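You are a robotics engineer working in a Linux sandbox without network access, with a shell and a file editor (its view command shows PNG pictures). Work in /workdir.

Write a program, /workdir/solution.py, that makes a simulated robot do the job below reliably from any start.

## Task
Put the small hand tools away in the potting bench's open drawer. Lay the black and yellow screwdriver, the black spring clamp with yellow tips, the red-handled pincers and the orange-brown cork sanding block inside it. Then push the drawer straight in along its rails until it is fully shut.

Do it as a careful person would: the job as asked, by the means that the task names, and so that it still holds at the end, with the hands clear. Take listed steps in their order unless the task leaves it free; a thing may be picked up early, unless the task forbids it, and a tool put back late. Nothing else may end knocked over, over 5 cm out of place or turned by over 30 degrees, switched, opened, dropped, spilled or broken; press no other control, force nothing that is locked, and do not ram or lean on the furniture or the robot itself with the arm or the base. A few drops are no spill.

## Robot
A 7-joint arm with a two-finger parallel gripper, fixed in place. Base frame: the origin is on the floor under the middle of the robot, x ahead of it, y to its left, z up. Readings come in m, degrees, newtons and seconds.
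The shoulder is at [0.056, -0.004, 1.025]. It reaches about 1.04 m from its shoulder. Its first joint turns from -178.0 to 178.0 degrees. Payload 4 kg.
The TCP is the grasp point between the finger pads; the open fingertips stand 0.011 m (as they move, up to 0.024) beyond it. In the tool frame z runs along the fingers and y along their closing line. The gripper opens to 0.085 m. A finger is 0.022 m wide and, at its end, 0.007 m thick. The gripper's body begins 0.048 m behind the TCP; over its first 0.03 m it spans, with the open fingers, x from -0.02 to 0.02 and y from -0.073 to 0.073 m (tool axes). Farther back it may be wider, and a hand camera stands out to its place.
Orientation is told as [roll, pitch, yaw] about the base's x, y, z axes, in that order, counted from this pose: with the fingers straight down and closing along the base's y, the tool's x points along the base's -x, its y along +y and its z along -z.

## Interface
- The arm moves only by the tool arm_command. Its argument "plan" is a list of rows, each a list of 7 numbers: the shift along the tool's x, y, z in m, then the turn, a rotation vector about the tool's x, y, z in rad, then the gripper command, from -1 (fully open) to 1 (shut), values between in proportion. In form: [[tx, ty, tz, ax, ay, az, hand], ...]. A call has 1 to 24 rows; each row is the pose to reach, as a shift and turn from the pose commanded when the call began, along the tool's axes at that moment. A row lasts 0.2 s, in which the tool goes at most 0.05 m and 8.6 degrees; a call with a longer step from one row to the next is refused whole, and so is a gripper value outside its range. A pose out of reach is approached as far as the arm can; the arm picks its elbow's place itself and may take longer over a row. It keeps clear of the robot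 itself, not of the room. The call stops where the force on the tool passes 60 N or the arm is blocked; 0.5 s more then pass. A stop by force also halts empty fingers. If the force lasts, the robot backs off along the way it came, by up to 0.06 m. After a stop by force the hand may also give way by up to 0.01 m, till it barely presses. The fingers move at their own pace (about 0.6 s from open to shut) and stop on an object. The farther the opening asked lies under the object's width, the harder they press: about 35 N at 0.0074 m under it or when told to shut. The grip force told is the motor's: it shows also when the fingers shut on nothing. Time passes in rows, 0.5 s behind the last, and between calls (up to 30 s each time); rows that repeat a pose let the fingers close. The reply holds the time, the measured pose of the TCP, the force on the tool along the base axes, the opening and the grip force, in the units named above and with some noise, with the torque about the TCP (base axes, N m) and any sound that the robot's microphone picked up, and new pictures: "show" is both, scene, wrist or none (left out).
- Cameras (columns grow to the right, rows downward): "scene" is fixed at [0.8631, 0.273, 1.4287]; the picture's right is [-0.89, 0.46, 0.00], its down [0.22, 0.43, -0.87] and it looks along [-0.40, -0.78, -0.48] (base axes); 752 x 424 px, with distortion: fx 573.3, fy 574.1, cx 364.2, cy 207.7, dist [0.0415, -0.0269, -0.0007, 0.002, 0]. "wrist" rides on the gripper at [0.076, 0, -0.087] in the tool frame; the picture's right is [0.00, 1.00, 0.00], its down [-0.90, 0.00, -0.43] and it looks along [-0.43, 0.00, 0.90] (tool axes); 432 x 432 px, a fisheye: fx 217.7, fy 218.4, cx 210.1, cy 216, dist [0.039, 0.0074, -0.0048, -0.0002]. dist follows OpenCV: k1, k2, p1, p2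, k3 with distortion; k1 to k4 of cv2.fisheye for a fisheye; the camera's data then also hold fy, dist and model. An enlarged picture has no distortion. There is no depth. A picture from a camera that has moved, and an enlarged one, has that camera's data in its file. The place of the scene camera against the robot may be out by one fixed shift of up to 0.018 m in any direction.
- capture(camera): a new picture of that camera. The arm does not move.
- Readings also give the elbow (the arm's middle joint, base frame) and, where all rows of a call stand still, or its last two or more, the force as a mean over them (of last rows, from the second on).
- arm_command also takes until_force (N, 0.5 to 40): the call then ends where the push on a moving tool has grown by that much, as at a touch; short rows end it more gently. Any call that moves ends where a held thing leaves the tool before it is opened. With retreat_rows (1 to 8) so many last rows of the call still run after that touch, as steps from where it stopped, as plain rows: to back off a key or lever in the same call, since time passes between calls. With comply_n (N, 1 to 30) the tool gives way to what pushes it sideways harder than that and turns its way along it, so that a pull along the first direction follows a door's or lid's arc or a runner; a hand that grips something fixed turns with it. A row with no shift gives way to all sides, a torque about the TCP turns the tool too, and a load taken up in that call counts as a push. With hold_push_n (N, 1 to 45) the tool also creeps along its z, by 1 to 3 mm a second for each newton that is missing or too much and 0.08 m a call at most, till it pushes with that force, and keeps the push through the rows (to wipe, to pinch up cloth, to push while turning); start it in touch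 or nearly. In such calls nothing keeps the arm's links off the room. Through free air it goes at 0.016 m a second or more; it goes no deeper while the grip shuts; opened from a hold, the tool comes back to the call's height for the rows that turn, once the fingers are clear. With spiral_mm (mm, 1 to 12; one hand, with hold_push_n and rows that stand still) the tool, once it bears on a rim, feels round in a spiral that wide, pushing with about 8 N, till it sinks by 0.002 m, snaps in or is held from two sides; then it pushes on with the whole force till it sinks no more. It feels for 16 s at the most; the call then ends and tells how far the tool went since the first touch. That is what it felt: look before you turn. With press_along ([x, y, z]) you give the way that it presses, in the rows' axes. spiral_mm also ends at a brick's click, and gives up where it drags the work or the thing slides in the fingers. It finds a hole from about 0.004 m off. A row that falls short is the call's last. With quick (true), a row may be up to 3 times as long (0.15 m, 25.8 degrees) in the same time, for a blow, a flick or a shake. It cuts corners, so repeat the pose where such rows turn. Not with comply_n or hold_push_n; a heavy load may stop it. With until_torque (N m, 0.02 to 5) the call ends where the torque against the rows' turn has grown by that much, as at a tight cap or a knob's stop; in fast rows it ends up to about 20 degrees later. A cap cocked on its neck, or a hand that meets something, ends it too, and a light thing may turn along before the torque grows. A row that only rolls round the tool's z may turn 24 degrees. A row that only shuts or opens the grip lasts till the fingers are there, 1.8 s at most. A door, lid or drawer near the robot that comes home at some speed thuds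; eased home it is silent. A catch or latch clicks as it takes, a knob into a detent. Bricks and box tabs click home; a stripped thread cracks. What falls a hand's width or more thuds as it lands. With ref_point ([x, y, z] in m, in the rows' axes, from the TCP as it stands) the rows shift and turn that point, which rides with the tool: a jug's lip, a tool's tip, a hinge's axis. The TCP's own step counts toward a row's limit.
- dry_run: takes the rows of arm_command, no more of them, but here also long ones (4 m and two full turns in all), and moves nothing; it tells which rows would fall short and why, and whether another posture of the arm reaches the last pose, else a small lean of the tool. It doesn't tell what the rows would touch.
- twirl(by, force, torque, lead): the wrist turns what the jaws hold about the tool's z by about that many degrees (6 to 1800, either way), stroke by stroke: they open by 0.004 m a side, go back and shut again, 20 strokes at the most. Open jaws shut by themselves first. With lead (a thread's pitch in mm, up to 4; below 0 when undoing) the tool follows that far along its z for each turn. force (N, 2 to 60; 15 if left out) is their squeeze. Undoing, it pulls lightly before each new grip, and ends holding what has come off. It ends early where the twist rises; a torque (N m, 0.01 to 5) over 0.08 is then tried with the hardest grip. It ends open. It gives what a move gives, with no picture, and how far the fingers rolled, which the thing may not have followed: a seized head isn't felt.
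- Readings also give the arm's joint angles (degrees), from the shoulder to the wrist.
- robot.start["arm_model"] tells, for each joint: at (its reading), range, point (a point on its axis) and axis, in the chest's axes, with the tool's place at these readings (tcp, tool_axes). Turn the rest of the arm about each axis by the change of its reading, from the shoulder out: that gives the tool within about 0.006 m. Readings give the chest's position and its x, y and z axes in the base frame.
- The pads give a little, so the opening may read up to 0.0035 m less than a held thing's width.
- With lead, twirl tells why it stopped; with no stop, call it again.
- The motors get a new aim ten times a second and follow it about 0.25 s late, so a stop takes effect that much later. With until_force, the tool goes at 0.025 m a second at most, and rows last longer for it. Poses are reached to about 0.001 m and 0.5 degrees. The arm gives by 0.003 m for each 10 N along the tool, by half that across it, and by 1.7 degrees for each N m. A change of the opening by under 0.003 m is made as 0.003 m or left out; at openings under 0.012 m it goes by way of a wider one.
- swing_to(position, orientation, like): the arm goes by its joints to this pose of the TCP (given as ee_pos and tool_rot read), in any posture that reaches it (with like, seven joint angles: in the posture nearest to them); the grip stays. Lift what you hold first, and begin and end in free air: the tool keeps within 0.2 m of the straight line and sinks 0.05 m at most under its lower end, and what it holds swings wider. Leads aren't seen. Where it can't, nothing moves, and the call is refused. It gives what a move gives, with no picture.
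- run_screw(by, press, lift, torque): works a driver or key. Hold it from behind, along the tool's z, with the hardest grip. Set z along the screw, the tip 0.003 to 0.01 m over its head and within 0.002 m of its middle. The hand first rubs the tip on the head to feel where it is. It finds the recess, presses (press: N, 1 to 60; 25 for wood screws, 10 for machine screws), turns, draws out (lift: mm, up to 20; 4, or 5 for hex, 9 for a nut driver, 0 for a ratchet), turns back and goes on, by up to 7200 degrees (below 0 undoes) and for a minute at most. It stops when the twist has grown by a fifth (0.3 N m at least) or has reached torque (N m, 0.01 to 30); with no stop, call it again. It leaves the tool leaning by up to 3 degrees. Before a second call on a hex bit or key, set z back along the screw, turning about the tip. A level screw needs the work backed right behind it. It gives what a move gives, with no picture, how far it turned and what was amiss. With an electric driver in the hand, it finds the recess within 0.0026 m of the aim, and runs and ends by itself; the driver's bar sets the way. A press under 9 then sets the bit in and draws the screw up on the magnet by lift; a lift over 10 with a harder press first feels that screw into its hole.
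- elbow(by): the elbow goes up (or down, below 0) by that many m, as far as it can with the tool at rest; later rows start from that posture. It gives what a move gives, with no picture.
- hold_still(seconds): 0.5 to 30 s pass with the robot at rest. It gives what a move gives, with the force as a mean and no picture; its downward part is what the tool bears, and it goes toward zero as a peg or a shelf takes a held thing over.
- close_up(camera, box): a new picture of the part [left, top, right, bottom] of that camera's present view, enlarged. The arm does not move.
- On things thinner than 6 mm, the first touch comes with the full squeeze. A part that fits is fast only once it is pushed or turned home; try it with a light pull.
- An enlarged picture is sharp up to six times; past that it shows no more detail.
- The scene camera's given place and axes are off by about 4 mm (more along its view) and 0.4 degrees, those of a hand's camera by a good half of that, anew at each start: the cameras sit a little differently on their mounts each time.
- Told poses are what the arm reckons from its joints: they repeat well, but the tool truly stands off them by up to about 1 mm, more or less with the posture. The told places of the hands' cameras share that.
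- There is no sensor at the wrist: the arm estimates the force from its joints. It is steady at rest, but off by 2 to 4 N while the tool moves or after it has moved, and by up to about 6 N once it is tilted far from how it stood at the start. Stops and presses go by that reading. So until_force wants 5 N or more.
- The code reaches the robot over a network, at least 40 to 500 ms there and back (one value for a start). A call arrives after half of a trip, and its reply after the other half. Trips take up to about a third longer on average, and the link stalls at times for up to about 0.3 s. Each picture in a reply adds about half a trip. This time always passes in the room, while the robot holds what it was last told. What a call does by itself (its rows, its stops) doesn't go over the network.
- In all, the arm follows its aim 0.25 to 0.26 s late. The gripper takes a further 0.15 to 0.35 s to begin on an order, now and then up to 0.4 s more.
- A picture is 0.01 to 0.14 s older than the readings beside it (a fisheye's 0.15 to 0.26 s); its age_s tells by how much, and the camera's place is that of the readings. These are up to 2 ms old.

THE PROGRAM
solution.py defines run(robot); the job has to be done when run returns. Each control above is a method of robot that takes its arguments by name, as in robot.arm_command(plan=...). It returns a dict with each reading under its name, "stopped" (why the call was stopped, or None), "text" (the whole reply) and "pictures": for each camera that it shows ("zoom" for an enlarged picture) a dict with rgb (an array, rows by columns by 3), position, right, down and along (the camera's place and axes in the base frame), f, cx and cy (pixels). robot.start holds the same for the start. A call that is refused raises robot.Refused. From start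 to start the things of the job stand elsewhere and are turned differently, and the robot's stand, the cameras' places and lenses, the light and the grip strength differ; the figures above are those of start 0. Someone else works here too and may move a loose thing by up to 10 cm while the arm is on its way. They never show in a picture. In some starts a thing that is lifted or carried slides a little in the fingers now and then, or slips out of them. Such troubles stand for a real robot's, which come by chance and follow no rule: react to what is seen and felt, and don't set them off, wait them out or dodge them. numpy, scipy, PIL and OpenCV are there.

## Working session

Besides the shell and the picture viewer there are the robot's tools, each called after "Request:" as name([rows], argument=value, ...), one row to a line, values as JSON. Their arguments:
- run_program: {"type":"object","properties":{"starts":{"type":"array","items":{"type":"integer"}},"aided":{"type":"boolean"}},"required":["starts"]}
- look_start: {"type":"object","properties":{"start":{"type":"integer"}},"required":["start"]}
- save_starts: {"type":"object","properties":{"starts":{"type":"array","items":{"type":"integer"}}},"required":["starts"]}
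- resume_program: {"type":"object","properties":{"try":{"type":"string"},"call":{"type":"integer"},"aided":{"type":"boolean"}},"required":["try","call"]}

Start 0 reads:
clock: 0.0
ee_pos: [0.185, -0.3277, 1.1881]
tool_rot: [0.0, 0.0, 0.1]
ft_force: [0.0, 0.0, 0.0]
moment: [0.0, 0.0, 0.0]
gripper_width: 0.0852
grasp_force: 0.0
joint angles: [-43.9, 5.4, 29.4, 75.3, -2.7, 100.0, -107.3]
elbow: [0.0859, -0.0339, 1.4428]
chest position: [-0.0001, -0.0, 1.0248]
chest axes: [[1.0, 0.0004, 0.0], [-0.0004, 1.0, 0.0], [0.0, 0.0, 1.0]]
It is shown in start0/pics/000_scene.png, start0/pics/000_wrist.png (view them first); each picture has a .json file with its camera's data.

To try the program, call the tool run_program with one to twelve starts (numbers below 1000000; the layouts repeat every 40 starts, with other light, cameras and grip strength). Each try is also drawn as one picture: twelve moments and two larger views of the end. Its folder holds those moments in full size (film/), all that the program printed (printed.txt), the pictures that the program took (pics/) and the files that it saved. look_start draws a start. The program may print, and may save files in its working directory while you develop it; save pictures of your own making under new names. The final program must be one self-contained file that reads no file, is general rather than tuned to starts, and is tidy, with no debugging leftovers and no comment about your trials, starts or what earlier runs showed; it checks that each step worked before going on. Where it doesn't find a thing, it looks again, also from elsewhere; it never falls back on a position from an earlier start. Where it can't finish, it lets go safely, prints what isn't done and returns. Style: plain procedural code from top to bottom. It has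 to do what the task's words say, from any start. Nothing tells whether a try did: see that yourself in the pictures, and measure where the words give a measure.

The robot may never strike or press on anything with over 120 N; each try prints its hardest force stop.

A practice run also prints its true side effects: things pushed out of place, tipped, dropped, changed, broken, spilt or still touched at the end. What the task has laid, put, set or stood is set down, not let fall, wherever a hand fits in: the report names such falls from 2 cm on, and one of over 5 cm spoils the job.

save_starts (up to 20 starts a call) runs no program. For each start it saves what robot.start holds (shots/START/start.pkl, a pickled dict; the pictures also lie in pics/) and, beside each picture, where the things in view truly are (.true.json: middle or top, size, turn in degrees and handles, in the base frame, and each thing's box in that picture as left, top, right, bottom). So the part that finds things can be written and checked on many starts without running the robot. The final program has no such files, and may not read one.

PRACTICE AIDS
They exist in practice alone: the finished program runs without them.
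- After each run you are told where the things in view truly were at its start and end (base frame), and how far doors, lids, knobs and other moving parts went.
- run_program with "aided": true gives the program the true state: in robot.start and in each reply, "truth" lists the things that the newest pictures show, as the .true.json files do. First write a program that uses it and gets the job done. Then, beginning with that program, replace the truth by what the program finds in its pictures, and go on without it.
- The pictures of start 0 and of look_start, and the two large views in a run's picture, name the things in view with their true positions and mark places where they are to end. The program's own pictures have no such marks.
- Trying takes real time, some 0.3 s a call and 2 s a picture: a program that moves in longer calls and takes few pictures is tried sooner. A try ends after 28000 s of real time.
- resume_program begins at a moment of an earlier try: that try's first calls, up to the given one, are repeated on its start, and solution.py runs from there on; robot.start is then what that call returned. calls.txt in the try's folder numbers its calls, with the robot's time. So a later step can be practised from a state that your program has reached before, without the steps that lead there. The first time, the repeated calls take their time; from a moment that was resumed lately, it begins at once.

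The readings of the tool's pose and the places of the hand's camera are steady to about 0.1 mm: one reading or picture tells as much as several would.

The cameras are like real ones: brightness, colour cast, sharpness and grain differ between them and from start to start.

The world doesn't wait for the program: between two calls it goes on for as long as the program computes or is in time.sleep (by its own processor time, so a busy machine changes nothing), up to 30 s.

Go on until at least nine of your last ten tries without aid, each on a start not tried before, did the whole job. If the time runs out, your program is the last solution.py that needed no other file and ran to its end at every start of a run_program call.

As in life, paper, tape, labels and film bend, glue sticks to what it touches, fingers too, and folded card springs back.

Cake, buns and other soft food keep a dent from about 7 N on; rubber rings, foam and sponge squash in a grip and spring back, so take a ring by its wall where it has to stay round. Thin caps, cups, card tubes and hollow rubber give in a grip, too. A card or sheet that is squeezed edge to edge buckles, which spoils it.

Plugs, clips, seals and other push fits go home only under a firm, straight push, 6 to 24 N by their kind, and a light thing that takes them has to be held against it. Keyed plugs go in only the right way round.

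```bash
cd /workdir; ls -laR . | head -50; cat start0/pics/*.json; nproc; python3 -c "import cv2, numpy, scipy; print(cv2.__version__, numpy.__version__, scipy.__version__)"; pip list 2>/dev/null
```

```text
.:
total 16
drwxr-xr-x  4 agent agent 4096 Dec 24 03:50 .
drwxr-xr-x 22 root  root  4096 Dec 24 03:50 ..
drwxr-xr-x  2 agent agent 4096 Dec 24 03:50 pics
drwxr-xr-x  3 agent agent 4096 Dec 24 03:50 start0

./pics:
total 8
drwxr-xr-x 2 agent agent 4096 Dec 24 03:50 .
drwxr-xr-x 4 agent agent 4096 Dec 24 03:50 ..

./start0:
total 12
drwxr-xr-x 3 agent agent 4096 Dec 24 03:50 .
drwxr-xr-x 4 agent agent 4096 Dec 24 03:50 ..
drwxr-xr-x 2 agent agent 4096 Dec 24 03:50 pics

./start0/pics:
total 744
drwxr-xr-x 2 agent agent   4096 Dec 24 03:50 .
drwxr-xr-x 3 agent agent   4096 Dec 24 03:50 ..
-rw-r--r-- 1 agent agent    272 Jan  1  1970 000_scene.json
-rw-r--r-- 1 agent agent 471453 Jan  1  1970 000_scene.png
-rw-r--r-- 1 agent agent    270 Jan  1  1970 000_wrist.json
-rw-r--r-- 1 agent agent 270301 Jan  1  1970 000_wrist.png
{"position": [0.8631, 0.273, 1.4287], "right": [-0.8905, 0.455, 0.0], "down": [0.2204, 0.4314, -0.8748], "along": [-0.398, -0.779, -0.4845], "f": 573.3, "cx": 364.2, "cy": 207.7, "fy": 574.1, "dist": [0.0415, -0.0269, -0.0007, 0.002, 0], "model": "radial", "age_s": 0.056}{"position": [0.1092, -0.3279, 1.2758], "right": [-0.0004, 1.0, -0.0], "down": [0.9025, 0.0003, 0.4307], "along": [0.4307, 0.0001, -0.9025], "f": 217.7, "cx": 210.1, "cy": 216.0, "fy": 218.4, "dist": [0.039, 0.0074, -0.0048, -0.0002], "model": "fisheye", "age_s": 0.223}2
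4.12.0 2.3.5 1.16.1
```

View /workdir/start0/pics/000_scene.png

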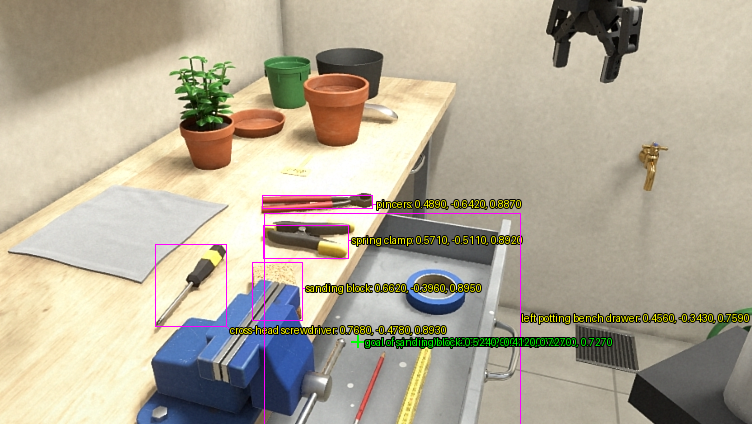

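View /workdir/start0/pics/000_wrist.png

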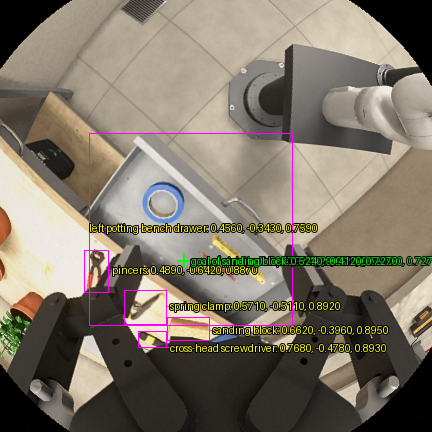

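Request:
save_starts(starts=[0,1,2,3,4,5,6,7,8,9,10,11,12,13,14,15,16,17,18,19])

```text
shots/0: start.pkl, pics/000_scene.true.json, pics/000_wrist.true.json
shots/1: start.pkl, pics/000_scene.true.json, pics/000_wrist.true.json
shots/2: start.pkl, pics/000_scene.true.json, pics/000_wrist.true.json
shots/3: start.pkl, pics/000_scene.true.json, pics/000_wrist.true.json
shots/4: start.pkl, pics/000_scene.true.json, pics/000_wrist.true.json
shots/5: start.pkl, pics/000_scene.true.json, pics/000_wrist.true.json
shots/6: start.pkl, pics/000_scene.true.json, pics/000_wrist.true.json
shots/7: start.pkl, pics/000_scene.true.json, pics/000_wrist.true.json
shots/8: start.pkl, pics/000_scene.true.json, pics/000_wrist.true.json
shots/9: start.pkl, pics/000_scene.true.json, pics/000_wrist.true.json
shots/10: start.pkl, pics/000_scene.true.json, pics/000_wrist.true.json
shots/11: start.pkl, pics/000_scene.true.json, pics/000_wrist.true.json
shots/12: start.pkl, pics/000_scene.true.json, pics/000_wrist.true.json
shots/13: start.pkl, pics/000_scene.true.json, pics/000_wrist.true.json
shots/14: start.pkl, pics/000_scene.true.json, pics/000_wrist.true.json
shots/15: start.pkl, pics/000_scene.true.json, pics/000_wrist.true.json
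shots/16: start.pkl, pics/000_scene.true.json, pics/000_wrist.true.json
shots/17: start.pkl, pics/000_scene.true.json, pics/000_wrist.true.json
shots/18: start.pkl, pics/000_scene.true.json, pics/000_wrist.true.json
shots/19: start.pkl, pics/000_scene.true.json, pics/000_wrist.true.json
```

```bash
cd /workdir; ls -R shots/0; cat shots/0/pics/*.true.json; python3 -c "
import pickle
d=pickle.load(open('shots/0/start.pkl','rb'))
for k,v in d.items():
    if k!='pictures': print(k,v)
for k,v in d['pictures'].items(): print(k,{a:(b if a!='rgb' else b.shape) for a,b in v.items()})
"; python3 --version; python3 -c "import torch"; python3 -c "import sklearn"; python3 -c "import matplotlib"; which gcc g++ cc; free -g
```

```text
shots/0:
pics
start.pkl

shots/0/pics:
000_scene.json
000_scene.png
000_scene.true.json
000_wrist.json
000_wrist.png
000_wrist.true.json
{"time_s": 0.0, "things": [{"name": "cross-head screwdriver", "centre": [0.768, -0.478, 0.893], "size": [0.2, 0.029, 0.025], "yaw": 50.0, "tilt": 1, "foot_top_z": [0.879, 0.906], "box": [155, 244, 226, 326]}, {"name": "left potting bench drawer inside", "top": [0.524, -0.412, 0.727], "size": [0.618, 0.412], "yaw": -135.0}, {"name": "spring clamp", "centre": [0.571, -0.511, 0.892], "size": [0.152, 0.043, 0.023], "yaw": -36.0, "tilt": 2, "foot_top_z": [0.879, 0.906], "handles": [[0.528, -0.507, 0.891]], "box": [263, 225, 348, 258]}, {"name": "pincers", "centre": [0.489, -0.642, 0.887], "size": [0.214, 0.045, 0.015], "yaw": 158.0, "tilt": 0, "foot_top_z": [0.879, 0.895], "box": [262, 195, 372, 208]}, {"name": "sanding block", "centre": [0.662, -0.396, 0.895], "size": [0.11, 0.062, 0.03], "yaw": -105.0, "tilt": 0, "foot_top_z": [0.88, 0.91], "box": [252, 262, 302, 320]}, {"name": "left potting bench drawer", "centre": [0.456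, -0.343, 0.759], "handles": [[0.335, -0.223, 0.778]], "moves": "slides", "axis": [-0.71, 0.71, 0.0], "now": 0.3, "shut_open": [0.0, 0.385], "box": [264, 213, 520, 427]}]}{"time_s": 0.0, "things": [{"name": "cross-head screwdriver", "centre": [0.768, -0.478, 0.893], "size": [0.2, 0.029, 0.025], "yaw": 50.0, "tilt": 1, "foot_top_z": [0.879, 0.906], "box": [138, 331, 166, 347]}, {"name": "left potting bench drawer inside", "top": [0.524, -0.412, 0.727], "size": [0.618, 0.412], "yaw": -135.0}, {"name": "spring clamp", "centre": [0.571, -0.511, 0.892], "size": [0.152, 0.043, 0.023], "yaw": -36.0, "tilt": 2, "foot_top_z": [0.879, 0.906], "handles": [[0.528, -0.507, 0.891]], "box": [124, 290, 166, 324]}, {"name": "pincers", "centre": [0.489, -0.642, 0.887], "size": [0.214, 0.045, 0.015], "yaw": 158.0, "tilt": 0, "foot_top_z": [0.879, 0.895], "box": [84, 250, 108, 292]}, {"name": "sanding block", "centre": [0.662, -0.396, 0.895], "size": [0.11, 0.062, 0.03], "yaw": -105.0, "tilt": 0, "foot_top_z": [0.88, 0.91], "box": [167, 317, 209, 340]}, {"name": "left potting bench drawer", "centre": [0.456, -0.343, 0.759], "handles": [[0.335, -0.223, 0.778]], "moves": "slides", "axis": [-0.71, 0.71, 0.0], "now": 0.3, "shut_open": [0.0, 0.385], "box": [89, 133, 292, 325]}]}stopped None
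text clock: 0.0
ee_pos: [0.185, -0.3277, 1.1881]
tool_rot: [0.0, 0.0, 0.1]
ft_force: [0.0, 0.0, 0.0]
moment: [0.0, 0.0, 0.0]
gripper_width: 0.0852
grasp_force: 0.0
joint angles: [-43.9, 5.4, 29.4, 75.3, -2.7, 100.0, -107.3]
elbow: [0.0859, -0.0339, 1.4428]
chest position: [-0.0001, -0.0, 1.0248]
chest axes: [[1.0, 0.0004, 0.0], [-0.0004, 1.0, 0.0], [0.0, 0.0, 1.0]]
clock 0.0
ee_pos [0.185, -0.3277, 1.1881]
tool_rot [0.0, 0.0, 0.1]
ft_force [0.0, 0.0, 0.0]
moment [0.0, 0.0, 0.0]
gripper_width 0.0852
grasp_force 0.0
joint angles [-43.9, 5.4, 29.4, 75.3, -2.7, 100.0, -107.3]
elbow [0.0859, -0.0339, 1.4428]
chest position [-0.0001, -0.0, 1.0248]
chest axes [[1.0, 0.0004, 0.0], [-0.0004, 1.0, 0.0], [0.0, 0.0, 1.0]]
arm_model {'at': [-43.86, 5.38, 29.39, 75.31, -2.69, 99.98, -107.28], 'range': [[-175.0, 175.0], [-126.0, 126.0], [-175.0, 175.0], [2.0, 145.0], [-175.0, 175.0], [-117.0, 117.0], [-175.0, 175.0]], 'point': [[0.06, 0.0, -0.1284], [0.0563, -0.0039, 0.0], [0.0661, -0.0221, 0.2095], [0.0864, -0.034, 0.4186], [0.1536, -0.2281, 0.4545], [0.1848, -0.3276, 0.4728], [0.185, -0.3276, 0.3054]], 'axis': [[0.0, 0.0, 1.0], [0.6929, 0.721, 0.0], [-0.0676, 0.065, -0.9956], [0.9561, 0.2896, -0.046], [-0.2931, 0.9402, -0.1734], [0.9547, 0.2976, 0.0001], [-0.0001, 0.0001, 1.0]], 'slides': [False, False, False, False, False, False, False], 'tcp': [0.185, -0.3276, 0.1633], 'tool_axes': [[-1.0, -0.0006, -0.0001], [-0.0006, 1.0, -0.0001], [0.0001, -0.0001, -1.0]]}
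scene {'position': array([0.8631, 0.273 , 1.4287]), 'right': array([-0.8905,  0.455 ,  0.    ]), 'down': array([ 0.2204,  0.4314, -0.8748]), 'along': array([-0.398 , -0.779 , -0.4845]), 'f': 573.3, 'cx': 364.2, 'cy': 207.7, 'fy': 574.1, 'dist': array([ 0.0415, -0.0269, -0.0007,  0.002 ,  0.    ]), 'model': 'radial', 'age_s': 0.056, 'rgb': (424, 752, 3)}
wrist {'position': array([ 0.1092, -0.3279,  1.2758]), 'right': array([-4.e-04,  1.e+00, -0.e+00]), 'down': array([9.025e-01, 3.000e-04, 4.307e-01]), 'along': array([ 4.307e-01,  1.000e-04, -9.025e-01]), 'f': 217.7, 'cx': 210.1, 'cy': 216.0, 'fy': 218.4, 'dist': array([ 0.039 ,  0.0074, -0.0048, -0.0002]), 'model': 'fisheye', 'age_s': 0.223, 'rgb': (432, 432, 3)}
Python 3.13.15
               total        used        free      shared  buff/cache   available
Mem:               3           0           3           0           0           3
Swap:              0           0           0Traceback (most recent call last):
  File "<string>", line 1, in <module>
    import torch
ModuleNotFoundError: No module named 'torch'
Traceback (most recent call last):
  File "<string>", line 1, in <module>
    import sklearn
ModuleNotFoundError: No module named 'sklearn'
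Traceback (most recent call last):
  File "<string>", line 1, in <module>
    import matplotlib
ModuleNotFoundError: No module named 'matplotlib'
which: no gcc in (/usr/local/sbin:/usr/local/bin:/usr/sbin:/usr/bin:/sbin:/bin)
which: no g++ in (/usr/local/sbin:/usr/local/bin:/usr/sbin:/usr/bin:/sbin:/bin)
which: no cc in (/usr/local/sbin:/usr/local/bin:/usr/sbin:/usr/bin:/sbin:/bin)
```

Request:
save_starts(starts=[20,21,22,23,24,25,26,27])

```text
shots/20: start.pkl, pics/000_scene.true.json, pics/000_wrist.true.json
shots/21: start.pkl, pics/000_scene.true.json, pics/000_wrist.true.json
shots/22: start.pkl, pics/000_scene.true.json, pics/000_wrist.true.json
shots/23: start.pkl, pics/000_scene.true.json, pics/000_wrist.true.json
shots/24: start.pkl, pics/000_scene.true.json, pics/000_wrist.true.json
shots/25: start.pkl, pics/000_scene.true.json, pics/000_wrist.true.json
shots/26: start.pkl, pics/000_scene.true.json, pics/000_wrist.true.json
shots/27: start.pkl, pics/000_scene.true.json, pics/000_wrist.true.json
```

```bash
cd /workdir; mkdir -p tmp; cat > sheet.py <<'E'
import pickle,sys,numpy as np,cv2
def sheet(ims,cols,fn):
    h=max(i.shape[0] for i in ims); w=max(i.shape[1] for i in ims)
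    rows=(len(ims)+cols-1)//cols
    o=np.zeros((rows*h,cols*w,3),np.uint8)
    for k,i in enumerate(ims): o[(k//cols)*h:(k//cols)*h+i.shape[0],(k%cols)*w:(k%cols)*w+i.shape[1]]=i
    cv2.imwrite(fn,o[...,::-1])
if __name__=='__main__':
  for b in range(0,20,6):
    for cam in ['scene','wrist']:
        ims=[]
        for s in range(b,min(b+6,20)):
            im=pickle.load(open(f'shots/{s}/start.pkl','rb'))['pictures'][cam]['rgb'].copy()
            cv2.putText(im,str(s),(5,25),0,0.8,(255,0,255),2); ims.append(im)
        sheet(ims,2 if cam=='scene' else 3,f'tmp/{cam}{b}.png')
E
python3 sheet.py; python3 - <<'E'
import pickle,json
for s in range(20):
    d=pickle.load(open(f'shots/{s}/start.pkl','rb'))
    p=d['pictures']['scene'];w=d['pictures']['wrist']
    print(s,d['ee_pos'],d['tool_rot'],d['chest position'],d['joint angles'],p['position'],p['along'],p['f'],p['rgb'].shape,w['f'],w['rgb'].shape,w['model'],w['position']-d['ee_pos'],w['along'])
    t={}
    for c in ['scene','wrist']:
        for x in json.load(open(f'shots/{s}/pics/000_{c}.true.json'))['things']: t.setdefault(x['name'],x).setdefault('c',[]).append(c[0])
    for n in sorted(t):
        x=t[n];x.pop('box',0);print('    ',*x.values())
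E
```

```text
0 [0.185, -0.3277, 1.1881] [0.0, 0.0, 0.1] [-0.0001, -0.0, 1.0248] [-43.9, 5.4, 29.4, 75.3, -2.7, 100.0, -107.3] [0.8631 0.273  1.4287] [-0.398  -0.779  -0.4845] 573.3 (424, 752, 3) 217.7 (432, 432, 3) fisheye [-0.0758 -0.0002  0.0877] [ 4.307e-01  1.000e-04 -9.025e-01]
     cross-head screwdriver [0.768, -0.478, 0.893] [0.2, 0.029, 0.025] 50.0 1 [0.879, 0.906] ['s', 'w']
     left potting bench drawer [0.456, -0.343, 0.759] [[0.335, -0.223, 0.778]] slides [-0.71, 0.71, 0.0] 0.3 [0.0, 0.385] ['s', 'w']
     left potting bench drawer inside [0.524, -0.412, 0.727] [0.618, 0.412] -135.0 ['s', 'w']
     pincers [0.489, -0.642, 0.887] [0.214, 0.045, 0.015] 158.0 0 [0.879, 0.895] ['s', 'w']
     sanding block [0.662, -0.396, 0.895] [0.11, 0.062, 0.03] -105.0 0 [0.88, 0.91] ['s', 'w']
     spring clamp [0.571, -0.511, 0.892] [0.152, 0.043, 0.023] -36.0 2 [0.879, 0.906] [[0.528, -0.507, 0.891]] ['s', 'w']
1 [0.2678, 0.2645, 1.1514] [0.1, 0.0, 0.0] [0.0, 0.0001, 1.0248] [51.0, 3.0, -0.6, 84.1, 0.0, 92.8, 128.4] [0.3539 0.8159 1.4722] [ 0.3758 -0.7884 -0.487 ] 573.3 (424, 752, 3) 217.7 (432, 432, 3) fisheye [-0.0751 -0.0002  0.0875] [ 4.307e-01 -2.000e-04 -9.025e-01]
     cross-head screwdriver [0.832, 0.064, 0.893] [0.2, 0.029, 0.025] 177.0 1 [0.879, 0.906] ['s', 'w']
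     left potting bench drawer [0.615, 0.079, 0.759] [[0.444, 0.079, 0.778]] slides [-1.0, 0.0, 0.0] 0.3 [0.0, 0.385] ['s', 'w']
     left potting bench drawer inside [0.712, 0.079, 0.727] [0.618, 0.412] -90.0 ['s', 'w']
     pincers [0.798, -0.215, 0.887] [0.214, 0.045, 0.015] 16.0 0 [0.879, 0.895] ['s', 'w']
     sanding block [0.83, 0.192, 0.895] [0.11, 0.062, 0.03] 34.0 0 [0.88, 0.91] ['s', 'w']
     spring clamp [0.867, -0.046, 0.892] [0.152, 0.043, 0.023] 148.0 2 [0.879, 0.906] [[0.91, -0.047, 0.891]] ['s', 'w']
2 [0.0513, 0.3724, 1.0956] [0.0, 0.0, 0.0] [-0.0001, -0.0001, 1.0249] [89.5, 8.3, -2.0, 88.3, 0.3, 83.4, 88.5] [ 0.7001 -0.6573  2.1404] [-0.1934  0.6532 -0.732 ] 573.3 (424, 752, 3) 217.7 (432, 432, 3) fisheye [-7.53e-02  1.00e-04  8.77e-02] [ 4.310e-01 -8.000e-04 -9.023e-01]
     cross-head screwdriver [0.593, 0.552, 0.893] [0.2, 0.029, 0.025] 4.0 1 [0.879, 0.906] ['s', 'w']
     folding rule [0.237, 0.448, 0.744] [0.235, 0.017, 0.034] -45.0 0 [0.727, 0.761] ['s', 'w']
     left potting bench drawer [0.344, 0.385, 0.759] [[0.223, 0.264, 0.778]] slides [-0.71, -0.71, 0.0] 0.3 [0.0, 0.385] ['s', 'w']
     left potting bench drawer inside [0.412, 0.453, 0.727] [0.618, 0.412] -45.0 ['s', 'w']
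     pincers [0.692, 0.284, 0.887] [0.214, 0.045, 0.015] -146.0 0 [0.879, 0.895] ['s', 'w']
     sanding block [0.489, 0.786, 0.895] [0.11, 0.062, 0.03] -146.0 0 [0.88, 0.91] ['s', 'w']
     spring clamp [0.628, 0.418, 0.892] [0.152, 0.043, 0.023] 51.0 2 [0.879, 0.906] [[0.621, 0.376, 0.891]] ['s', 'w']
     vice jaw [0.221, 0.674, 0.95] slides [-0.71, -0.71, 0.0] 0.0 [0.0, 0.08] ['s', 'w']
     vice screw bar [0.168, 0.621, 0.926] [[0.167, 0.619, 0.926]] turns [-0.71, -0.71, 0.0] [0.18, 0.632, 0.926] 0.0 [0.0, 200.0] ['s', 'w']
3 [0.272, 0.2606, 1.1577] [0.3, -0.1, -0.1] [-0.0, 0.0001, 1.0248] [48.9, 2.8, -1.8, 83.2, 0.0, 93.7, 129.2] [-0.3651  0.3888  1.457 ] [ 0.8202  0.1124 -0.5609] 485.6 (424, 752, 3) 217.7 (432, 432, 3) fisheye [-0.0759 -0.0007  0.0875] [ 0.432   0.005  -0.9019]
     cross-head screwdriver [0.466, 0.551, 0.893] [0.2, 0.029, 0.025] -45.0 1 [0.879, 0.906] ['s', 'w']
     left potting bench drawer [0.273, 0.455, 0.759] [[0.152, 0.334, 0.778]] slides [-0.71, -0.71, 0.0] 0.3 [0.0, 0.385] ['s', 'w']
     left potting bench drawer inside [0.342, 0.524, 0.727] [0.618, 0.412] -45.0 ['s', 'w']
     masking tape [0.385, 0.327, 0.739] [0.112, 0.112, 0.025] -45.0 0 [0.727, 0.752] ['s', 'w']
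     pincers [0.633, 0.559, 0.887] [0.214, 0.045, 0.015] 117.0 0 [0.879, 0.895] ['s', 'w']
     sanding block [0.422, 0.742, 0.895] [0.11, 0.062, 0.03] 30.0 0 [0.88, 0.91] ['s', 'w']
     spring clamp [0.279, 0.638, 0.892] [0.152, 0.043, 0.023] 130.0 2 [0.879, 0.906] [[0.319, 0.624, 0.891]] ['s', 'w']
4 [0.1458, 0.3465, 1.1244] [0.0, 0.0, 0.0] [0.0001, -0.0001, 1.0247] [75.9, 5.9, 0.0, 85.9, 0.0, 88.3, 104.1] [ 0.5059 -0.0122  1.6589] [-0.1959  0.5411 -0.8178] 392.8 (424, 752, 3) 217.7 (432, 432, 3) fisheye [-0.0753 -0.0002  0.0878] [ 4.291e-01 -1.000e-04 -9.033e-01]
     cross-head screwdriver [0.318, 0.636, 0.893] [0.2, 0.029, 0.025] -26.0 1 [0.879, 0.906] ['s', 'w']
     folding rule [0.166, 0.518, 0.744] [0.235, 0.017, 0.034] -45.0 0 [0.727, 0.761] ['s', 'w']
     left potting bench drawer [0.273, 0.455, 0.759] [[0.152, 0.334, 0.778]] slides [-0.71, -0.71, 0.0] 0.3 [0.0, 0.385] ['s', 'w']
     left potting bench drawer inside [0.342, 0.524, 0.727] [0.618, 0.412] -45.0 ['s', 'w']
     pincers [0.551, 0.444, 0.887] [0.214, 0.045, 0.015] 32.0 0 [0.879, 0.895] ['s', 'w']
     sanding block [0.393, 0.737, 0.895] [0.11, 0.062, 0.03] -42.0 0 [0.88, 0.91] ['s', 'w']
     spring clamp [0.475, 0.533, 0.892] [0.152, 0.043, 0.023] -158.0 2 [0.879, 0.906] [[0.5, 0.567, 0.891]] ['s', 'w']
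     vice jaw [0.15, 0.744, 0.95] slides [-0.71, -0.71, 0.0] 0.0 [0.0, 0.08] ['s', 'w']
     vice screw bar [0.098, 0.691, 0.926] [[0.096, 0.69, 0.926]] turns [-0.71, -0.71, 0.0] [0.109, 0.703, 0.926] 0.0 [0.0, 200.0] ['s', 'w']
5 [0.4019, -0.2237, 1.1313] [-0.1, -0.1, 0.0] [0.0001, 0.0, 1.0249] [-13.0, 13.1, 27.4, 77.0, -6.0, 91.2, -140.4] [0.5075 0.3982 1.9156] [ 0.0427 -0.6463 -0.7618] 573.3 (424, 752, 3) 217.7 (432, 432, 3) fisheye [-0.0758  0.0002  0.0873] [ 0.4325 -0.0027 -0.9016]
     cross-head screwdriver [0.672, -0.459, 0.893] [0.2, 0.029, 0.025] -45.0 1 [0.879, 0.906] ['s', 'w']
     folding rule [0.554, -0.201, 0.744] [0.235, 0.017, 0.034] -135.0 0 [0.727, 0.761] ['s', 'w']
     left potting bench drawer [0.491, -0.308, 0.759] [[0.37, -0.187, 0.778]] slides [-0.71, 0.71, 0.0] 0.3 [0.0, 0.385] ['s', 'w']
     left potting bench drawer inside [0.559, -0.377, 0.727] [0.618, 0.412] -135.0 ['s', 'w']
     masking tape [0.363, -0.421, 0.739] [0.112, 0.112, 0.025] -135.0 0 [0.727, 0.752] ['s', 'w']
     pencil [0.589, -0.265, 0.731] [0.172, 0.008, 0.008] -135.0 0 [0.727, 0.735] ['s', 'w']
     pincers [0.429, -0.596, 0.887] [0.214, 0.045, 0.015] -107.0 0 [0.879, 0.895] ['s', 'w']
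     pincers handle [0.417, -0.586, 0.887] [[0.425, -0.535, 0.887]] turns [0.0, 0.0, 1.0] [0.405, -0.664, 0.888] 0.0 [0.0, 35.0] ['s', 'w']
     sanding block [0.718, -0.398, 0.895] [0.11, 0.062, 0.03] 133.0 0 [0.88, 0.91] ['s', 'w']
     spring clamp [0.643, -0.586, 0.892] [0.152, 0.043, 0.023] -94.0 2 [0.879, 0.906] [[0.625, -0.548, 0.891]] ['s', 'w']
     vice jaw [0.78, -0.185, 0.95] slides [-0.71, 0.71, 0.0] 0.0 [0.0, 0.08] ['s', 'w']
     vice screw bar [0.727, -0.133, 0.926] [[0.726, -0.131, 0.926]] turns [-0.71, 0.71, 0.0] [0.738, -0.144, 0.926] 0.0 [0.0, 200.0] ['s', 'w']
6 [0.2875, 0.3143, 1.1192] [0.1, 0.0, 0.0] [0.0004, -0.0, 1.0247] [53.7, 10.1, -0.2, 81.8, 0.0, 88.0, 126.1] [ 0.6242 -0.3938  1.6854] [ 0.0029  0.7137 -0.7005] 461.5 (424, 752, 3) 217.7 (432, 432, 3) fisheye [-0.0755  0.0004  0.0876] [ 4.290e-01  3.000e-04 -9.033e-01]
     cross-head screwdriver [0.574, 0.645, 0.893] [0.2, 0.029, 0.025] -50.0 1 [0.879, 0.906] ['s', 'w']
     folding rule [0.308, 0.377, 0.744] [0.235, 0.017, 0.034] -45.0 0 [0.727, 0.761] ['s', 'w']
     left potting bench drawer [0.414, 0.314, 0.759] [[0.293, 0.193, 0.778]] slides [-0.71, -0.71, 0.0] 0.3 [0.0, 0.385] ['s', 'w']
     left potting bench drawer inside [0.483, 0.382, 0.727] [0.618, 0.412] -45.0 ['s', 'w']
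     pencil [0.371, 0.412, 0.731] [0.172, 0.008, 0.008] -45.0 0 [0.727, 0.735] ['s', 'w']
     pincers [0.88, 0.076, 0.887] [0.214, 0.045, 0.015] 140.0 0 [0.879, 0.895] ['s', 'w']
     sanding block [0.488, 0.583, 0.895] [0.11, 0.062, 0.03] -158.0 0 [0.88, 0.91] ['s', 'w']
     spring clamp [0.591, 0.357, 0.892] [0.152, 0.043, 0.023] -58.0 2 [0.879, 0.906] [[0.553, 0.376, 0.891]] ['s', 'w']
     vice jaw [0.292, 0.603, 0.95] slides [-0.71, -0.71, 0.0] 0.0 [0.0, 0.08] ['s', 'w']
     vice screw bar [0.239, 0.55, 0.926] [[0.238, 0.549, 0.926]] turns [-0.71, -0.71, 0.0] [0.25, 0.561, 0.926] 0.0 [0.0, 200.0] ['s', 'w']
7 [0.144, -0.3478, 1.1385] [0.0, 0.0, 0.1] [-0.0001, -0.0, 1.0249] [-75.9, 5.9, 0.9, 83.3, -0.1, 90.8, -103.2] [0.5137 0.3158 1.5724] [-0.0376 -0.7846 -0.6188] 497.2 (424, 752, 3) 217.7 (432, 432, 3) fisheye [-0.0755  0.0003  0.0878] [ 4.293e-01 -2.000e-04 -9.031e-01]
     cross-head screwdriver [0.654, -0.422, 0.893] [0.2, 0.029, 0.025] 131.0 1 [0.879, 0.906] ['s', 'w']
     left potting bench drawer [0.491, -0.308, 0.759] [[0.37, -0.187, 0.778]] slides [-0.71, 0.71, 0.0] 0.3 [0.0, 0.385] ['s', 'w']
     left potting bench drawer inside [0.559, -0.377, 0.727] [0.618, 0.412] -135.0 ['s', 'w']
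     pincers [0.263, -0.759, 0.887] [0.214, 0.045, 0.015] 55.0 0 [0.879, 0.895] ['s', 'w']
     sanding block [0.794, -0.391, 0.895] [0.11, 0.062, 0.03] -108.0 0 [0.88, 0.91] ['s', 'w']
     spring clamp [0.603, -0.609, 0.892] [0.152, 0.043, 0.023] 147.0 2 [0.879, 0.906] [[0.646, -0.611, 0.891]] ['s', 'w']
8 [0.1081, -0.3605, 1.1291] [0.0, 0.0, 0.1] [-0.0001, 0.0002, 1.0248] [-82.6, 6.7, 0.1, 84.0, 0.0, 89.2, -97.3] [-0.1519 -0.565   1.6484] [ 0.6526  0.1455 -0.7436] 492.1 (424, 752, 3) 217.7 (432, 432, 3) fisheye [-0.0763 -0.0002  0.0879] [ 4.297e-01  9.000e-04 -9.030e-01]
     cross-head screwdriver [0.592, -0.452, 0.893] [0.2, 0.029, 0.025] -52.0 1 [0.879, 0.906] ['s', 'w']
     left potting bench drawer [0.385, -0.343, 0.759] [[0.264, -0.223, 0.778]] slides [-0.71, 0.71, 0.0] 0.3 [0.0, 0.385] ['s', 'w']
     left potting bench drawer inside [0.453, -0.412, 0.727] [0.618, 0.412] -135.0 ['s', 'w']
     masking tape [0.257, -0.456, 0.739] [0.112, 0.112, 0.025] -135.0 0 [0.727, 0.752] ['s', 'w']
     pincers [0.301, -0.637, 0.887] [0.214, 0.045, 0.015] 39.0 0 [0.879, 0.895] ['s', 'w']
     pincers handle [0.306, -0.653, 0.887] [[0.27, -0.69, 0.887]] turns [0.0, 0.0, 1.0] [0.359, -0.594, 0.887] 0.0 [0.0, 35.0] ['s', 'w']
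     sanding block [0.629, -0.389, 0.895] [0.11, 0.062, 0.03] -45.0 0 [0.88, 0.91] ['s', 'w']
     spring clamp [0.533, -0.589, 0.892] [0.152, 0.043, 0.023] 141.0 2 [0.879, 0.906] [[0.575, -0.594, 0.891]] ['s', 'w']
9 [0.3646, 0.0953, 1.1399] [0.1, -0.1, 0.1] [0.0001, 0.0001, 1.0248] [121.9, -24.9, 72.8, 90.3, 23.9, 96.7, 132.4] [ 0.6558 -0.1796  1.4714] [-0.3011  0.7084 -0.6384] 395.5 (424, 752, 3) 217.7 (432, 432, 3) fisheye [-0.0755  0.0001  0.0874] [ 0.4327  0.0043 -0.9016]
     cross-head screwdriver [0.593, 0.473, 0.893] [0.2, 0.029, 0.025] 48.0 1 [0.879, 0.906] ['s', 'w']
     left potting bench drawer [0.344, 0.455, 0.759] [[0.223, 0.334, 0.778]] slides [-0.71, -0.71, 0.0] 0.3 [0.0, 0.385] ['s', 'w']
     left potting bench drawer inside [0.412, 0.524, 0.727] [0.618, 0.412] -45.0 ['s', 'w']
     pincers [0.565, 0.562, 0.887] [0.214, 0.045, 0.015] -131.0 0 [0.879, 0.895] ['s', 'w']
     sanding block [0.501, 0.739, 0.895] [0.11, 0.062, 0.03] -84.0 0 [0.88, 0.91] ['s', 'w']
     spring clamp [0.438, 0.636, 0.892] [0.152, 0.043, 0.023] -26.0 2 [0.879, 0.906] [[0.396, 0.632, 0.891]] ['s', 'w']
10 [0.3918, 0.2409, 1.1744] [0.0, -0.1, 0.1] [-0.0001, -0.0002, 1.025] [30.8, 13.9, -7.1, 67.0, 1.7, 99.1, 142.7] [ 0.6129 -0.6608  1.6602] [-0.0537  0.8    -0.5976] 549.6 (424, 752, 3) 217.7 (432, 432, 3) fisheye [-0.076  -0.0006  0.0876] [ 0.4303  0.0018 -0.9027]
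     cross-head screwdriver [0.574, 0.396, 0.893] [0.2, 0.029, 0.025] 101.0 1 [0.879, 0.906] ['s', 'w']
     left potting bench drawer [0.414, 0.314, 0.759] [[0.293, 0.193, 0.778]] slides [-0.71, -0.71, 0.0] 0.3 [0.0, 0.385] ['s', 'w']
     left potting bench drawer inside [0.483, 0.382, 0.727] [0.618, 0.412] -45.0 ['s', 'w']
     pincers [0.738, 0.348, 0.887] [0.214, 0.045, 0.015] -142.0 0 [0.879, 0.895] ['s', 'w']
     sanding block [0.515, 0.614, 0.895] [0.11, 0.062, 0.03] -118.0 0 [0.88, 0.91] ['s', 'w']
     spring clamp [0.803, 0.226, 0.892] [0.152, 0.043, 0.023] -137.0 2 [0.879, 0.906] [[0.815, 0.267, 0.891]] ['s', 'w']
     vice jaw [0.292, 0.603, 0.95] slides [-0.71, -0.71, 0.0] 0.0 [0.0, 0.08] ['s', 'w']
     vice screw bar [0.239, 0.55, 0.926] [[0.238, 0.549, 0.926]] turns [-0.71, -0.71, 0.0] [0.25, 0.561, 0.926] 0.0 [0.0, 200.0] ['s', 'w']
11 [0.4376, -0.1423, 1.13] [0.0, 0.0, 0.0] [-0.0, -0.0, 1.0247] [1.8, 12.7, 29.9, 78.0, -6.3, 90.9, -152.6] [ 0.752  -0.6737  1.4575] [-0.147   0.7745 -0.6153] 406.3 (424, 752, 3) 217.7 (432, 432, 3) fisheye [-7.50e-02 -1.00e-04  8.75e-02] [ 4.302e-01 -6.000e-04 -9.028e-01]
     cross-head screwdriver [0.83, 0.235, 0.893] [0.2, 0.029, 0.025] -35.0 1 [0.879, 0.906] ['s', 'w']
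     left potting bench drawer [0.556, 0.031, 0.759] [[0.435, -0.09, 0.778]] slides [-0.71, -0.71, 0.0] 0.3 [0.0, 0.385] ['s', 'w']
     left potting bench drawer inside [0.624, 0.1, 0.727] [0.618, 0.412] -45.0 ['s', 'w']
     pincers [0.84, -0.044, 0.887] [0.214, 0.045, 0.015] -26.0 0 [0.879, 0.895] ['s', 'w']
     sanding block [0.588, 0.225, 0.895] [0.11, 0.062, 0.03] 79.0 0 [0.88, 0.91] ['s', 'w']
     spring clamp [0.726, 0.104, 0.892] [0.152, 0.043, 0.023] -169.0 2 [0.879, 0.906] [[0.757, 0.133, 0.891]] ['s', 'w']
12 [0.4555, 0.0612, 1.1243] [0.0, 0.0, 0.0] [-0.0001, 0.0, 1.0248] [-35.9, 24.3, -70.2, 77.2, 22.8, 93.7, 149.0] [ 0.3154 -0.5262  1.6342] [ 0.3159  0.5848 -0.7471] 398.6 (424, 752, 3) 217.7 (432, 432, 3) fisheye [-0.0752  0.0003  0.088 ] [ 4.305e-01  2.000e-04 -9.026e-01]
     cross-head screwdriver [0.822, 0.196, 0.893] [0.2, 0.029, 0.025] -98.0 1 [0.879, 0.906] ['s', 'w']
     folding rule [0.484, 0.199, 0.744] [0.235, 0.017, 0.034] -90.0 0 [0.727, 0.761] ['s', 'w']
     left potting bench drawer [0.515, 0.079, 0.759] [[0.344, 0.079, 0.778]] slides [-1.0, 0.0, 0.0] 0.3 [0.0, 0.385] ['s', 'w']
     left potting bench drawer inside [0.612, 0.079, 0.727] [0.618, 0.412] -90.0 ['s', 'w']
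     masking tape [0.504, -0.091, 0.739] [0.112, 0.112, 0.025] -90.0 0 [0.727, 0.752] ['s', 'w']
     pencil [0.554, 0.179, 0.731] [0.172, 0.008, 0.008] -90.0 0 [0.727, 0.735] ['s', 'w']
     pincers [0.681, -0.219, 0.887] [0.214, 0.045, 0.015] -65.0 0 [0.879, 0.895] ['s', 'w']
     pincers handle [0.665, -0.221, 0.887] [[0.637, -0.177, 0.887]] turns [0.0, 0.0, 1.0] [0.709, -0.287, 0.888] 0.0 [0.0, 35.0] ['s', 'w']
     sanding block [0.71, 0.194, 0.895] [0.11, 0.062, 0.03] -129.0 0 [0.88, 0.91] ['s', 'w']
     spring clamp [0.782, -0.122, 0.892] [0.152, 0.043, 0.023] 76.0 2 [0.879, 0.906] [[0.795, -0.162, 0.891]] ['s', 'w']
     vice jaw [0.633, 0.37, 0.95] slides [-1.0, 0.0, 0.0] 0.0 [0.0, 0.08] ['s', 'w']
     vice screw bar [0.558, 0.37, 0.926] [[0.556, 0.37, 0.926]] turns [-1.0, 0.0, 0.0] [0.574, 0.37, 0.926] 0.0 [0.0, 200.0] ['s', 'w']
13 [0.2458, 0.2847, 1.1404] [0.0, 0.0, 0.0] [-0.0, -0.0002, 1.0247] [55.8, 3.5, -1.0, 85.5, 0.0, 90.9, 123.3] [ 0.5311 -0.0391  1.6786] [-0.0945  0.6136 -0.784 ] 533.3 (424, 752, 3) 217.7 (432, 432, 3) fisheye [-0.076  -0.0003  0.0877] [ 4.293e-01 -6.000e-04 -9.031e-01]
     cross-head screwdriver [0.495, 0.565, 0.893] [0.2, 0.029, 0.025] 45.0 1 [0.879, 0.906] ['s', 'w']
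     folding rule [0.237, 0.448, 0.744] [0.235, 0.017, 0.034] -45.0 0 [0.727, 0.761] ['s', 'w']
     left potting bench drawer [0.344, 0.385, 0.759] [[0.223, 0.264, 0.778]] slides [-0.71, -0.71, 0.0] 0.3 [0.0, 0.385] ['s', 'w']
     left potting bench drawer inside [0.412, 0.453, 0.727] [0.618, 0.412] -45.0 ['s', 'w']
     pincers [0.701, 0.385, 0.887] [0.214, 0.045, 0.015] 34.0 0 [0.879, 0.895] ['s', 'w']
     sanding block [0.459, 0.662, 0.895] [0.11, 0.062, 0.03] 88.0 0 [0.88, 0.91] ['s', 'w']
     spring clamp [0.57, 0.459, 0.892] [0.152, 0.043, 0.023] -144.0 2 [0.879, 0.906] [[0.587, 0.498, 0.891]] ['s', 'w']
     vice jaw [0.221, 0.674, 0.95] slides [-0.71, -0.71, 0.0] 0.0 [0.0, 0.08] ['s', 'w']
     vice screw bar [0.168, 0.621, 0.926] [[0.167, 0.619, 0.926]] turns [-0.71, -0.71, 0.0] [0.18, 0.632, 0.926] 0.0 [0.0, 200.0] ['s', 'w']
14 [0.3553, -0.2917, 1.1477] [0.0, 0.1, 0.3] [-0.0001, -0.0, 1.0251] [-33.4, 14.0, 15.9, 71.9, -3.7, 94.7, -131.3] [-0.5011 -0.8051  1.8649] [ 0.6992  0.212  -0.6828] 573.3 (424, 752, 3) 217.7 (432, 432, 3) fisheye [-0.0753 -0.0007  0.0877] [ 0.4282  0.0016 -0.9037]
     cross-head screwdriver [0.601, -0.53, 0.893] [0.2, 0.029, 0.025] -45.0 1 [0.879, 0.906] ['s', 'w']
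     folding rule [0.483, -0.272, 0.744] [0.235, 0.017, 0.034] -135.0 0 [0.727, 0.761] ['s', 'w']
     left potting bench drawer [0.42, -0.379, 0.759] [[0.299, -0.258, 0.778]] slides [-0.71, 0.71, 0.0] 0.3 [0.0, 0.385] ['s', 'w']
     left potting bench drawer inside [0.489, -0.447, 0.727] [0.618, 0.412] -135.0 ['s', 'w']
     pincers [0.258, -0.8, 0.887] [0.214, 0.045, 0.015] 49.0 0 [0.879, 0.895] ['s', 'w']
     sanding block [0.743, -0.461, 0.895] [0.11, 0.062, 0.03] 28.0 0 [0.88, 0.91] ['s', 'w']
     spring clamp [0.538, -0.588, 0.892] [0.152, 0.043, 0.023] 135.0 2 [0.879, 0.906] [[0.579, -0.599, 0.891]] ['s', 'w']
     vice jaw [0.709, -0.256, 0.95] slides [-0.71, 0.71, 0.0] 0.0 [0.0, 0.08] ['s', 'w']
     vice screw bar [0.656, -0.203, 0.926] [[0.655, -0.202, 0.926]] turns [-0.71, 0.71, 0.0] [0.668, -0.215, 0.926] 0.0 [0.0, 200.0] ['s', 'w']
15 [0.1108, 0.3592, 1.1389] [0.0, 0.0, -0.1] [-0.0, -0.0, 1.0246] [81.8, 6.6, 0.1, 82.4, 0.0, 91.0, 98.2] [ 0.516  -0.2425  1.4618] [-0.1439  0.763  -0.6301] 382.6 (424, 752, 3) 217.7 (432, 432, 3) fisheye [-0.0752  0.0005  0.0879] [ 4.315e-01 -5.000e-04 -9.021e-01]
     cross-head screwdriver [0.514, 0.619, 0.893] [0.2, 0.029, 0.025] 32.0 1 [0.879, 0.906] ['s', 'w']
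     folding rule [0.202, 0.483, 0.744] [0.235, 0.017, 0.034] -45.0 0 [0.727, 0.761] ['s', 'w']
     left potting bench drawer [0.308, 0.42, 0.759] [[0.187, 0.299, 0.778]] slides [-0.71, -0.71, 0.0] 0.3 [0.0, 0.385] ['s', 'w']
     left potting bench drawer inside [0.377, 0.489, 0.727] [0.618, 0.412] -45.0 ['s', 'w']
     pincers [0.605, 0.375, 0.887] [0.214, 0.045, 0.015] 106.0 0 [0.879, 0.895] ['s', 'w']
     sanding block [0.419, 0.708, 0.895] [0.11, 0.062, 0.03] -67.0 0 [0.88, 0.91] ['s', 'w']
     spring clamp [0.696, 0.526, 0.892] [0.152, 0.043, 0.023] -58.0 2 [0.879, 0.906] [[0.658, 0.545, 0.891]] ['s', 'w']
     vice jaw [0.186, 0.709, 0.95] slides [-0.71, -0.71, 0.0] 0.0 [0.0, 0.08] ['s', 'w']
     vice screw bar [0.133, 0.656, 0.926] [[0.132, 0.655, 0.926]] turns [-0.71, -0.71, 0.0] [0.144, 0.667, 0.926] 0.0 [0.0, 200.0] ['s', 'w']
16 [0.4476, -0.1052, 1.104] [-0.1, 0.0, 0.0] [0.0, 0.0001, 1.0249] [10.2, 12.8, 33.2, 83.0, -6.9, 86.3, -157.2] [0.2864 0.6597 1.5119] [ 0.4311 -0.6933 -0.5775] 519.4 (424, 752, 3) 217.7 (432, 432, 3) fisheye [-0.0761 -0.0003  0.0876] [ 0.4297 -0.0011 -0.9029]
     cross-head screwdriver [0.817, 0.116, 0.893] [0.2, 0.029, 0.025] 176.0 1 [0.879, 0.906] ['s', 'w']
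     left potting bench drawer [0.565, 0.079, 0.759] [[0.394, 0.079, 0.778]] slides [-1.0, 0.0, 0.0] 0.3 [0.0, 0.385] ['s', 'w']
     left potting bench drawer inside [0.662, 0.079, 0.727] [0.618, 0.412] -90.0 ['s', 'w']
     masking tape [0.554, -0.091, 0.739] [0.112, 0.112, 0.025] -90.0 0 [0.727, 0.752] ['s', 'w']
     pincers [0.757, -0.28, 0.887] [0.214, 0.045, 0.015] 25.0 0 [0.879, 0.895] ['s', 'w']
     pincers handle [0.758, -0.297, 0.887] [[0.715, -0.324, 0.887]] turns [0.0, 0.0, 1.0] [0.825, -0.253, 0.887] 0.0 [0.0, 35.0] ['s', 'w']
     sanding block [0.731, 0.218, 0.895] [0.11, 0.062, 0.03] -94.0 0 [0.88, 0.91] ['s', 'w']
     spring clamp [0.778, 0.0, 0.892] [0.152, 0.043, 0.023] -107.0 2 [0.879, 0.906] [[0.768, 0.042, 0.891]] ['s', 'w']
17 [0.1272, 0.4029, 1.1211] [0.0, 0.0, 0.0] [0.0001, 0.0, 1.0249] [81.1, 12.9, 1.0, 77.8, -0.2, 89.3, 99.9] [ 0.5307 -0.3339  1.5141] [-0.0664  0.8031 -0.5921] 525.9 (424, 752, 3) 217.7 (432, 432, 3) fisheye [-0.076   0.0006  0.0879] [ 4.300e-01 -3.000e-04 -9.029e-01]
     cross-head screwdriver [0.566, 0.495, 0.893] [0.2, 0.029, 0.025] 45.0 1 [0.879, 0.906] ['s', 'w']
     folding rule [0.308, 0.377, 0.744] [0.235, 0.017, 0.034] -45.0 0 [0.727, 0.761] ['s', 'w']
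     left potting bench drawer [0.414, 0.314, 0.759] [[0.293, 0.193, 0.778]] slides [-0.71, -0.71, 0.0] 0.3 [0.0, 0.385] ['s', 'w']
     left potting bench drawer inside [0.483, 0.383, 0.727] [0.618, 0.412] -45.0 ['s', 'w']
     pincers [0.735, 0.241, 0.887] [0.214, 0.045, 0.015] -153.0 0 [0.879, 0.895] ['s', 'w']
     sanding block [0.501, 0.594, 0.895] [0.11, 0.062, 0.03] 70.0 0 [0.88, 0.91] ['s', 'w']
     spring clamp [0.655, 0.412, 0.892] [0.152, 0.043, 0.023] -11.0 2 [0.879, 0.906] [[0.615, 0.398, 0.891]] ['s', 'w']
     vice jaw [0.292, 0.603, 0.95] slides [-0.71, -0.71, 0.0] 0.0 [0.0, 0.08] ['s', 'w']
     vice screw bar [0.239, 0.55, 0.926] [[0.238, 0.549, 0.926]] turns [-0.71, -0.71, 0.0] [0.25, 0.561, 0.926] 0.0 [0.0, 200.0] ['s', 'w']
18 [0.3847, -0.2519, 1.1297] [0.0, 0.0, 0.0] [-0.0, 0.0001, 1.0248] [-18.9, 13.5, 25.9, 76.6, -5.9, 91.2, -136.0] [0.255  0.6542 1.9684] [ 0.3636 -0.4921 -0.791 ] 573.3 (424, 752, 3) 217.7 (432, 432, 3) fisheye [-7.61e-02  1.00e-04  8.75e-02] [ 0.4307 -0.001  -0.9025]
     cross-head screwdriver [0.838, 0.06, 0.893] [0.2, 0.029, 0.025] -179.0 1 [0.879, 0.906] ['s', 'w']
     left potting bench drawer [0.565, 0.079, 0.759] [[0.394, 0.079, 0.778]] slides [-1.0, 0.0, 0.0] 0.3 [0.0, 0.385] ['s', 'w']
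     left potting bench drawer inside [0.662, 0.079, 0.727] [0.618, 0.412] -90.0 ['s', 'w']
     pincers [0.739, -0.176, 0.887] [0.214, 0.045, 0.015] 47.0 0 [0.879, 0.895] ['s', 'w']
     pincers handle [0.746, -0.19, 0.887] [[0.716, -0.232, 0.887]] turns [0.0, 0.0, 1.0] [0.792, -0.125, 0.888] 0.0 [0.0, 35.0] ['s', 'w']
     sanding block [0.887, 0.239, 0.895] [0.11, 0.062, 0.03] 52.0 0 [0.88, 0.91] ['s', 'w']
     spring clamp [0.887, -0.103, 0.892] [0.152, 0.043, 0.023] 62.0 2 [0.879, 0.906] [[0.889, -0.146, 0.891]] ['s', 'w']
19 [-0.0097, 0.3765, 1.1137] [0.1, 0.0, 0.1] [-0.0, 0.0, 1.0248] [97.2, 9.5, -3.8, 83.6, 0.6, 86.9, 79.1] [0.9777 0.2084 1.4553] [-0.7281  0.3647 -0.5804] 421.0 (424, 752, 3) 217.7 (432, 432, 3) fisheye [-0.0761 -0.0003  0.0875] [ 0.4304  0.0027 -0.9026]
     cross-head screwdriver [0.108, 0.81, 0.893] [0.2, 0.029, 0.025] 176.0 1 [0.879, 0.906] ['s', 'w']
     folding rule [0.101, 0.434, 0.744] [0.235, 0.017, 0.034] 0.0 0 [0.727, 0.761] ['s', 'w']
     left potting bench drawer [0.221, 0.465, 0.759] [[0.221, 0.294, 0.778]] slides [0.0, -1.0, 0.0] 0.3 [0.0, 0.385] ['s', 'w']
     left potting bench drawer inside [0.221, 0.562, 0.727] [0.618, 0.412] 0.0 ['s', 'w']
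     pencil [0.121, 0.504, 0.731] [0.172, 0.008, 0.008] 0.0 0 [0.727, 0.735] ['s', 'w']
     pincers [0.551, 0.649, 0.887] [0.214, 0.045, 0.015] 138.0 0 [0.879, 0.895] ['s', 'w']
     sanding block [0.074, 0.693, 0.895] [0.11, 0.062, 0.03] -36.0 0 [0.88, 0.91] ['s', 'w']
     spring clamp [0.294, 0.624, 0.892] [0.152, 0.043, 0.023] 149.0 2 [0.879, 0.906] [[0.337, 0.624, 0.891]] ['s', 'w']
     vice jaw [-0.07, 0.583, 0.95] slides [0.0, -1.0, 0.0] 0.0 [0.0, 0.08] ['s', 'w']
     vice screw bar [-0.07, 0.508, 0.926] [[-0.07, 0.506, 0.926]] turns [0.0, -1.0, 0.0] [-0.07, 0.524, 0.926] 0.0 [0.0, 200.0] ['s', 'w']
```

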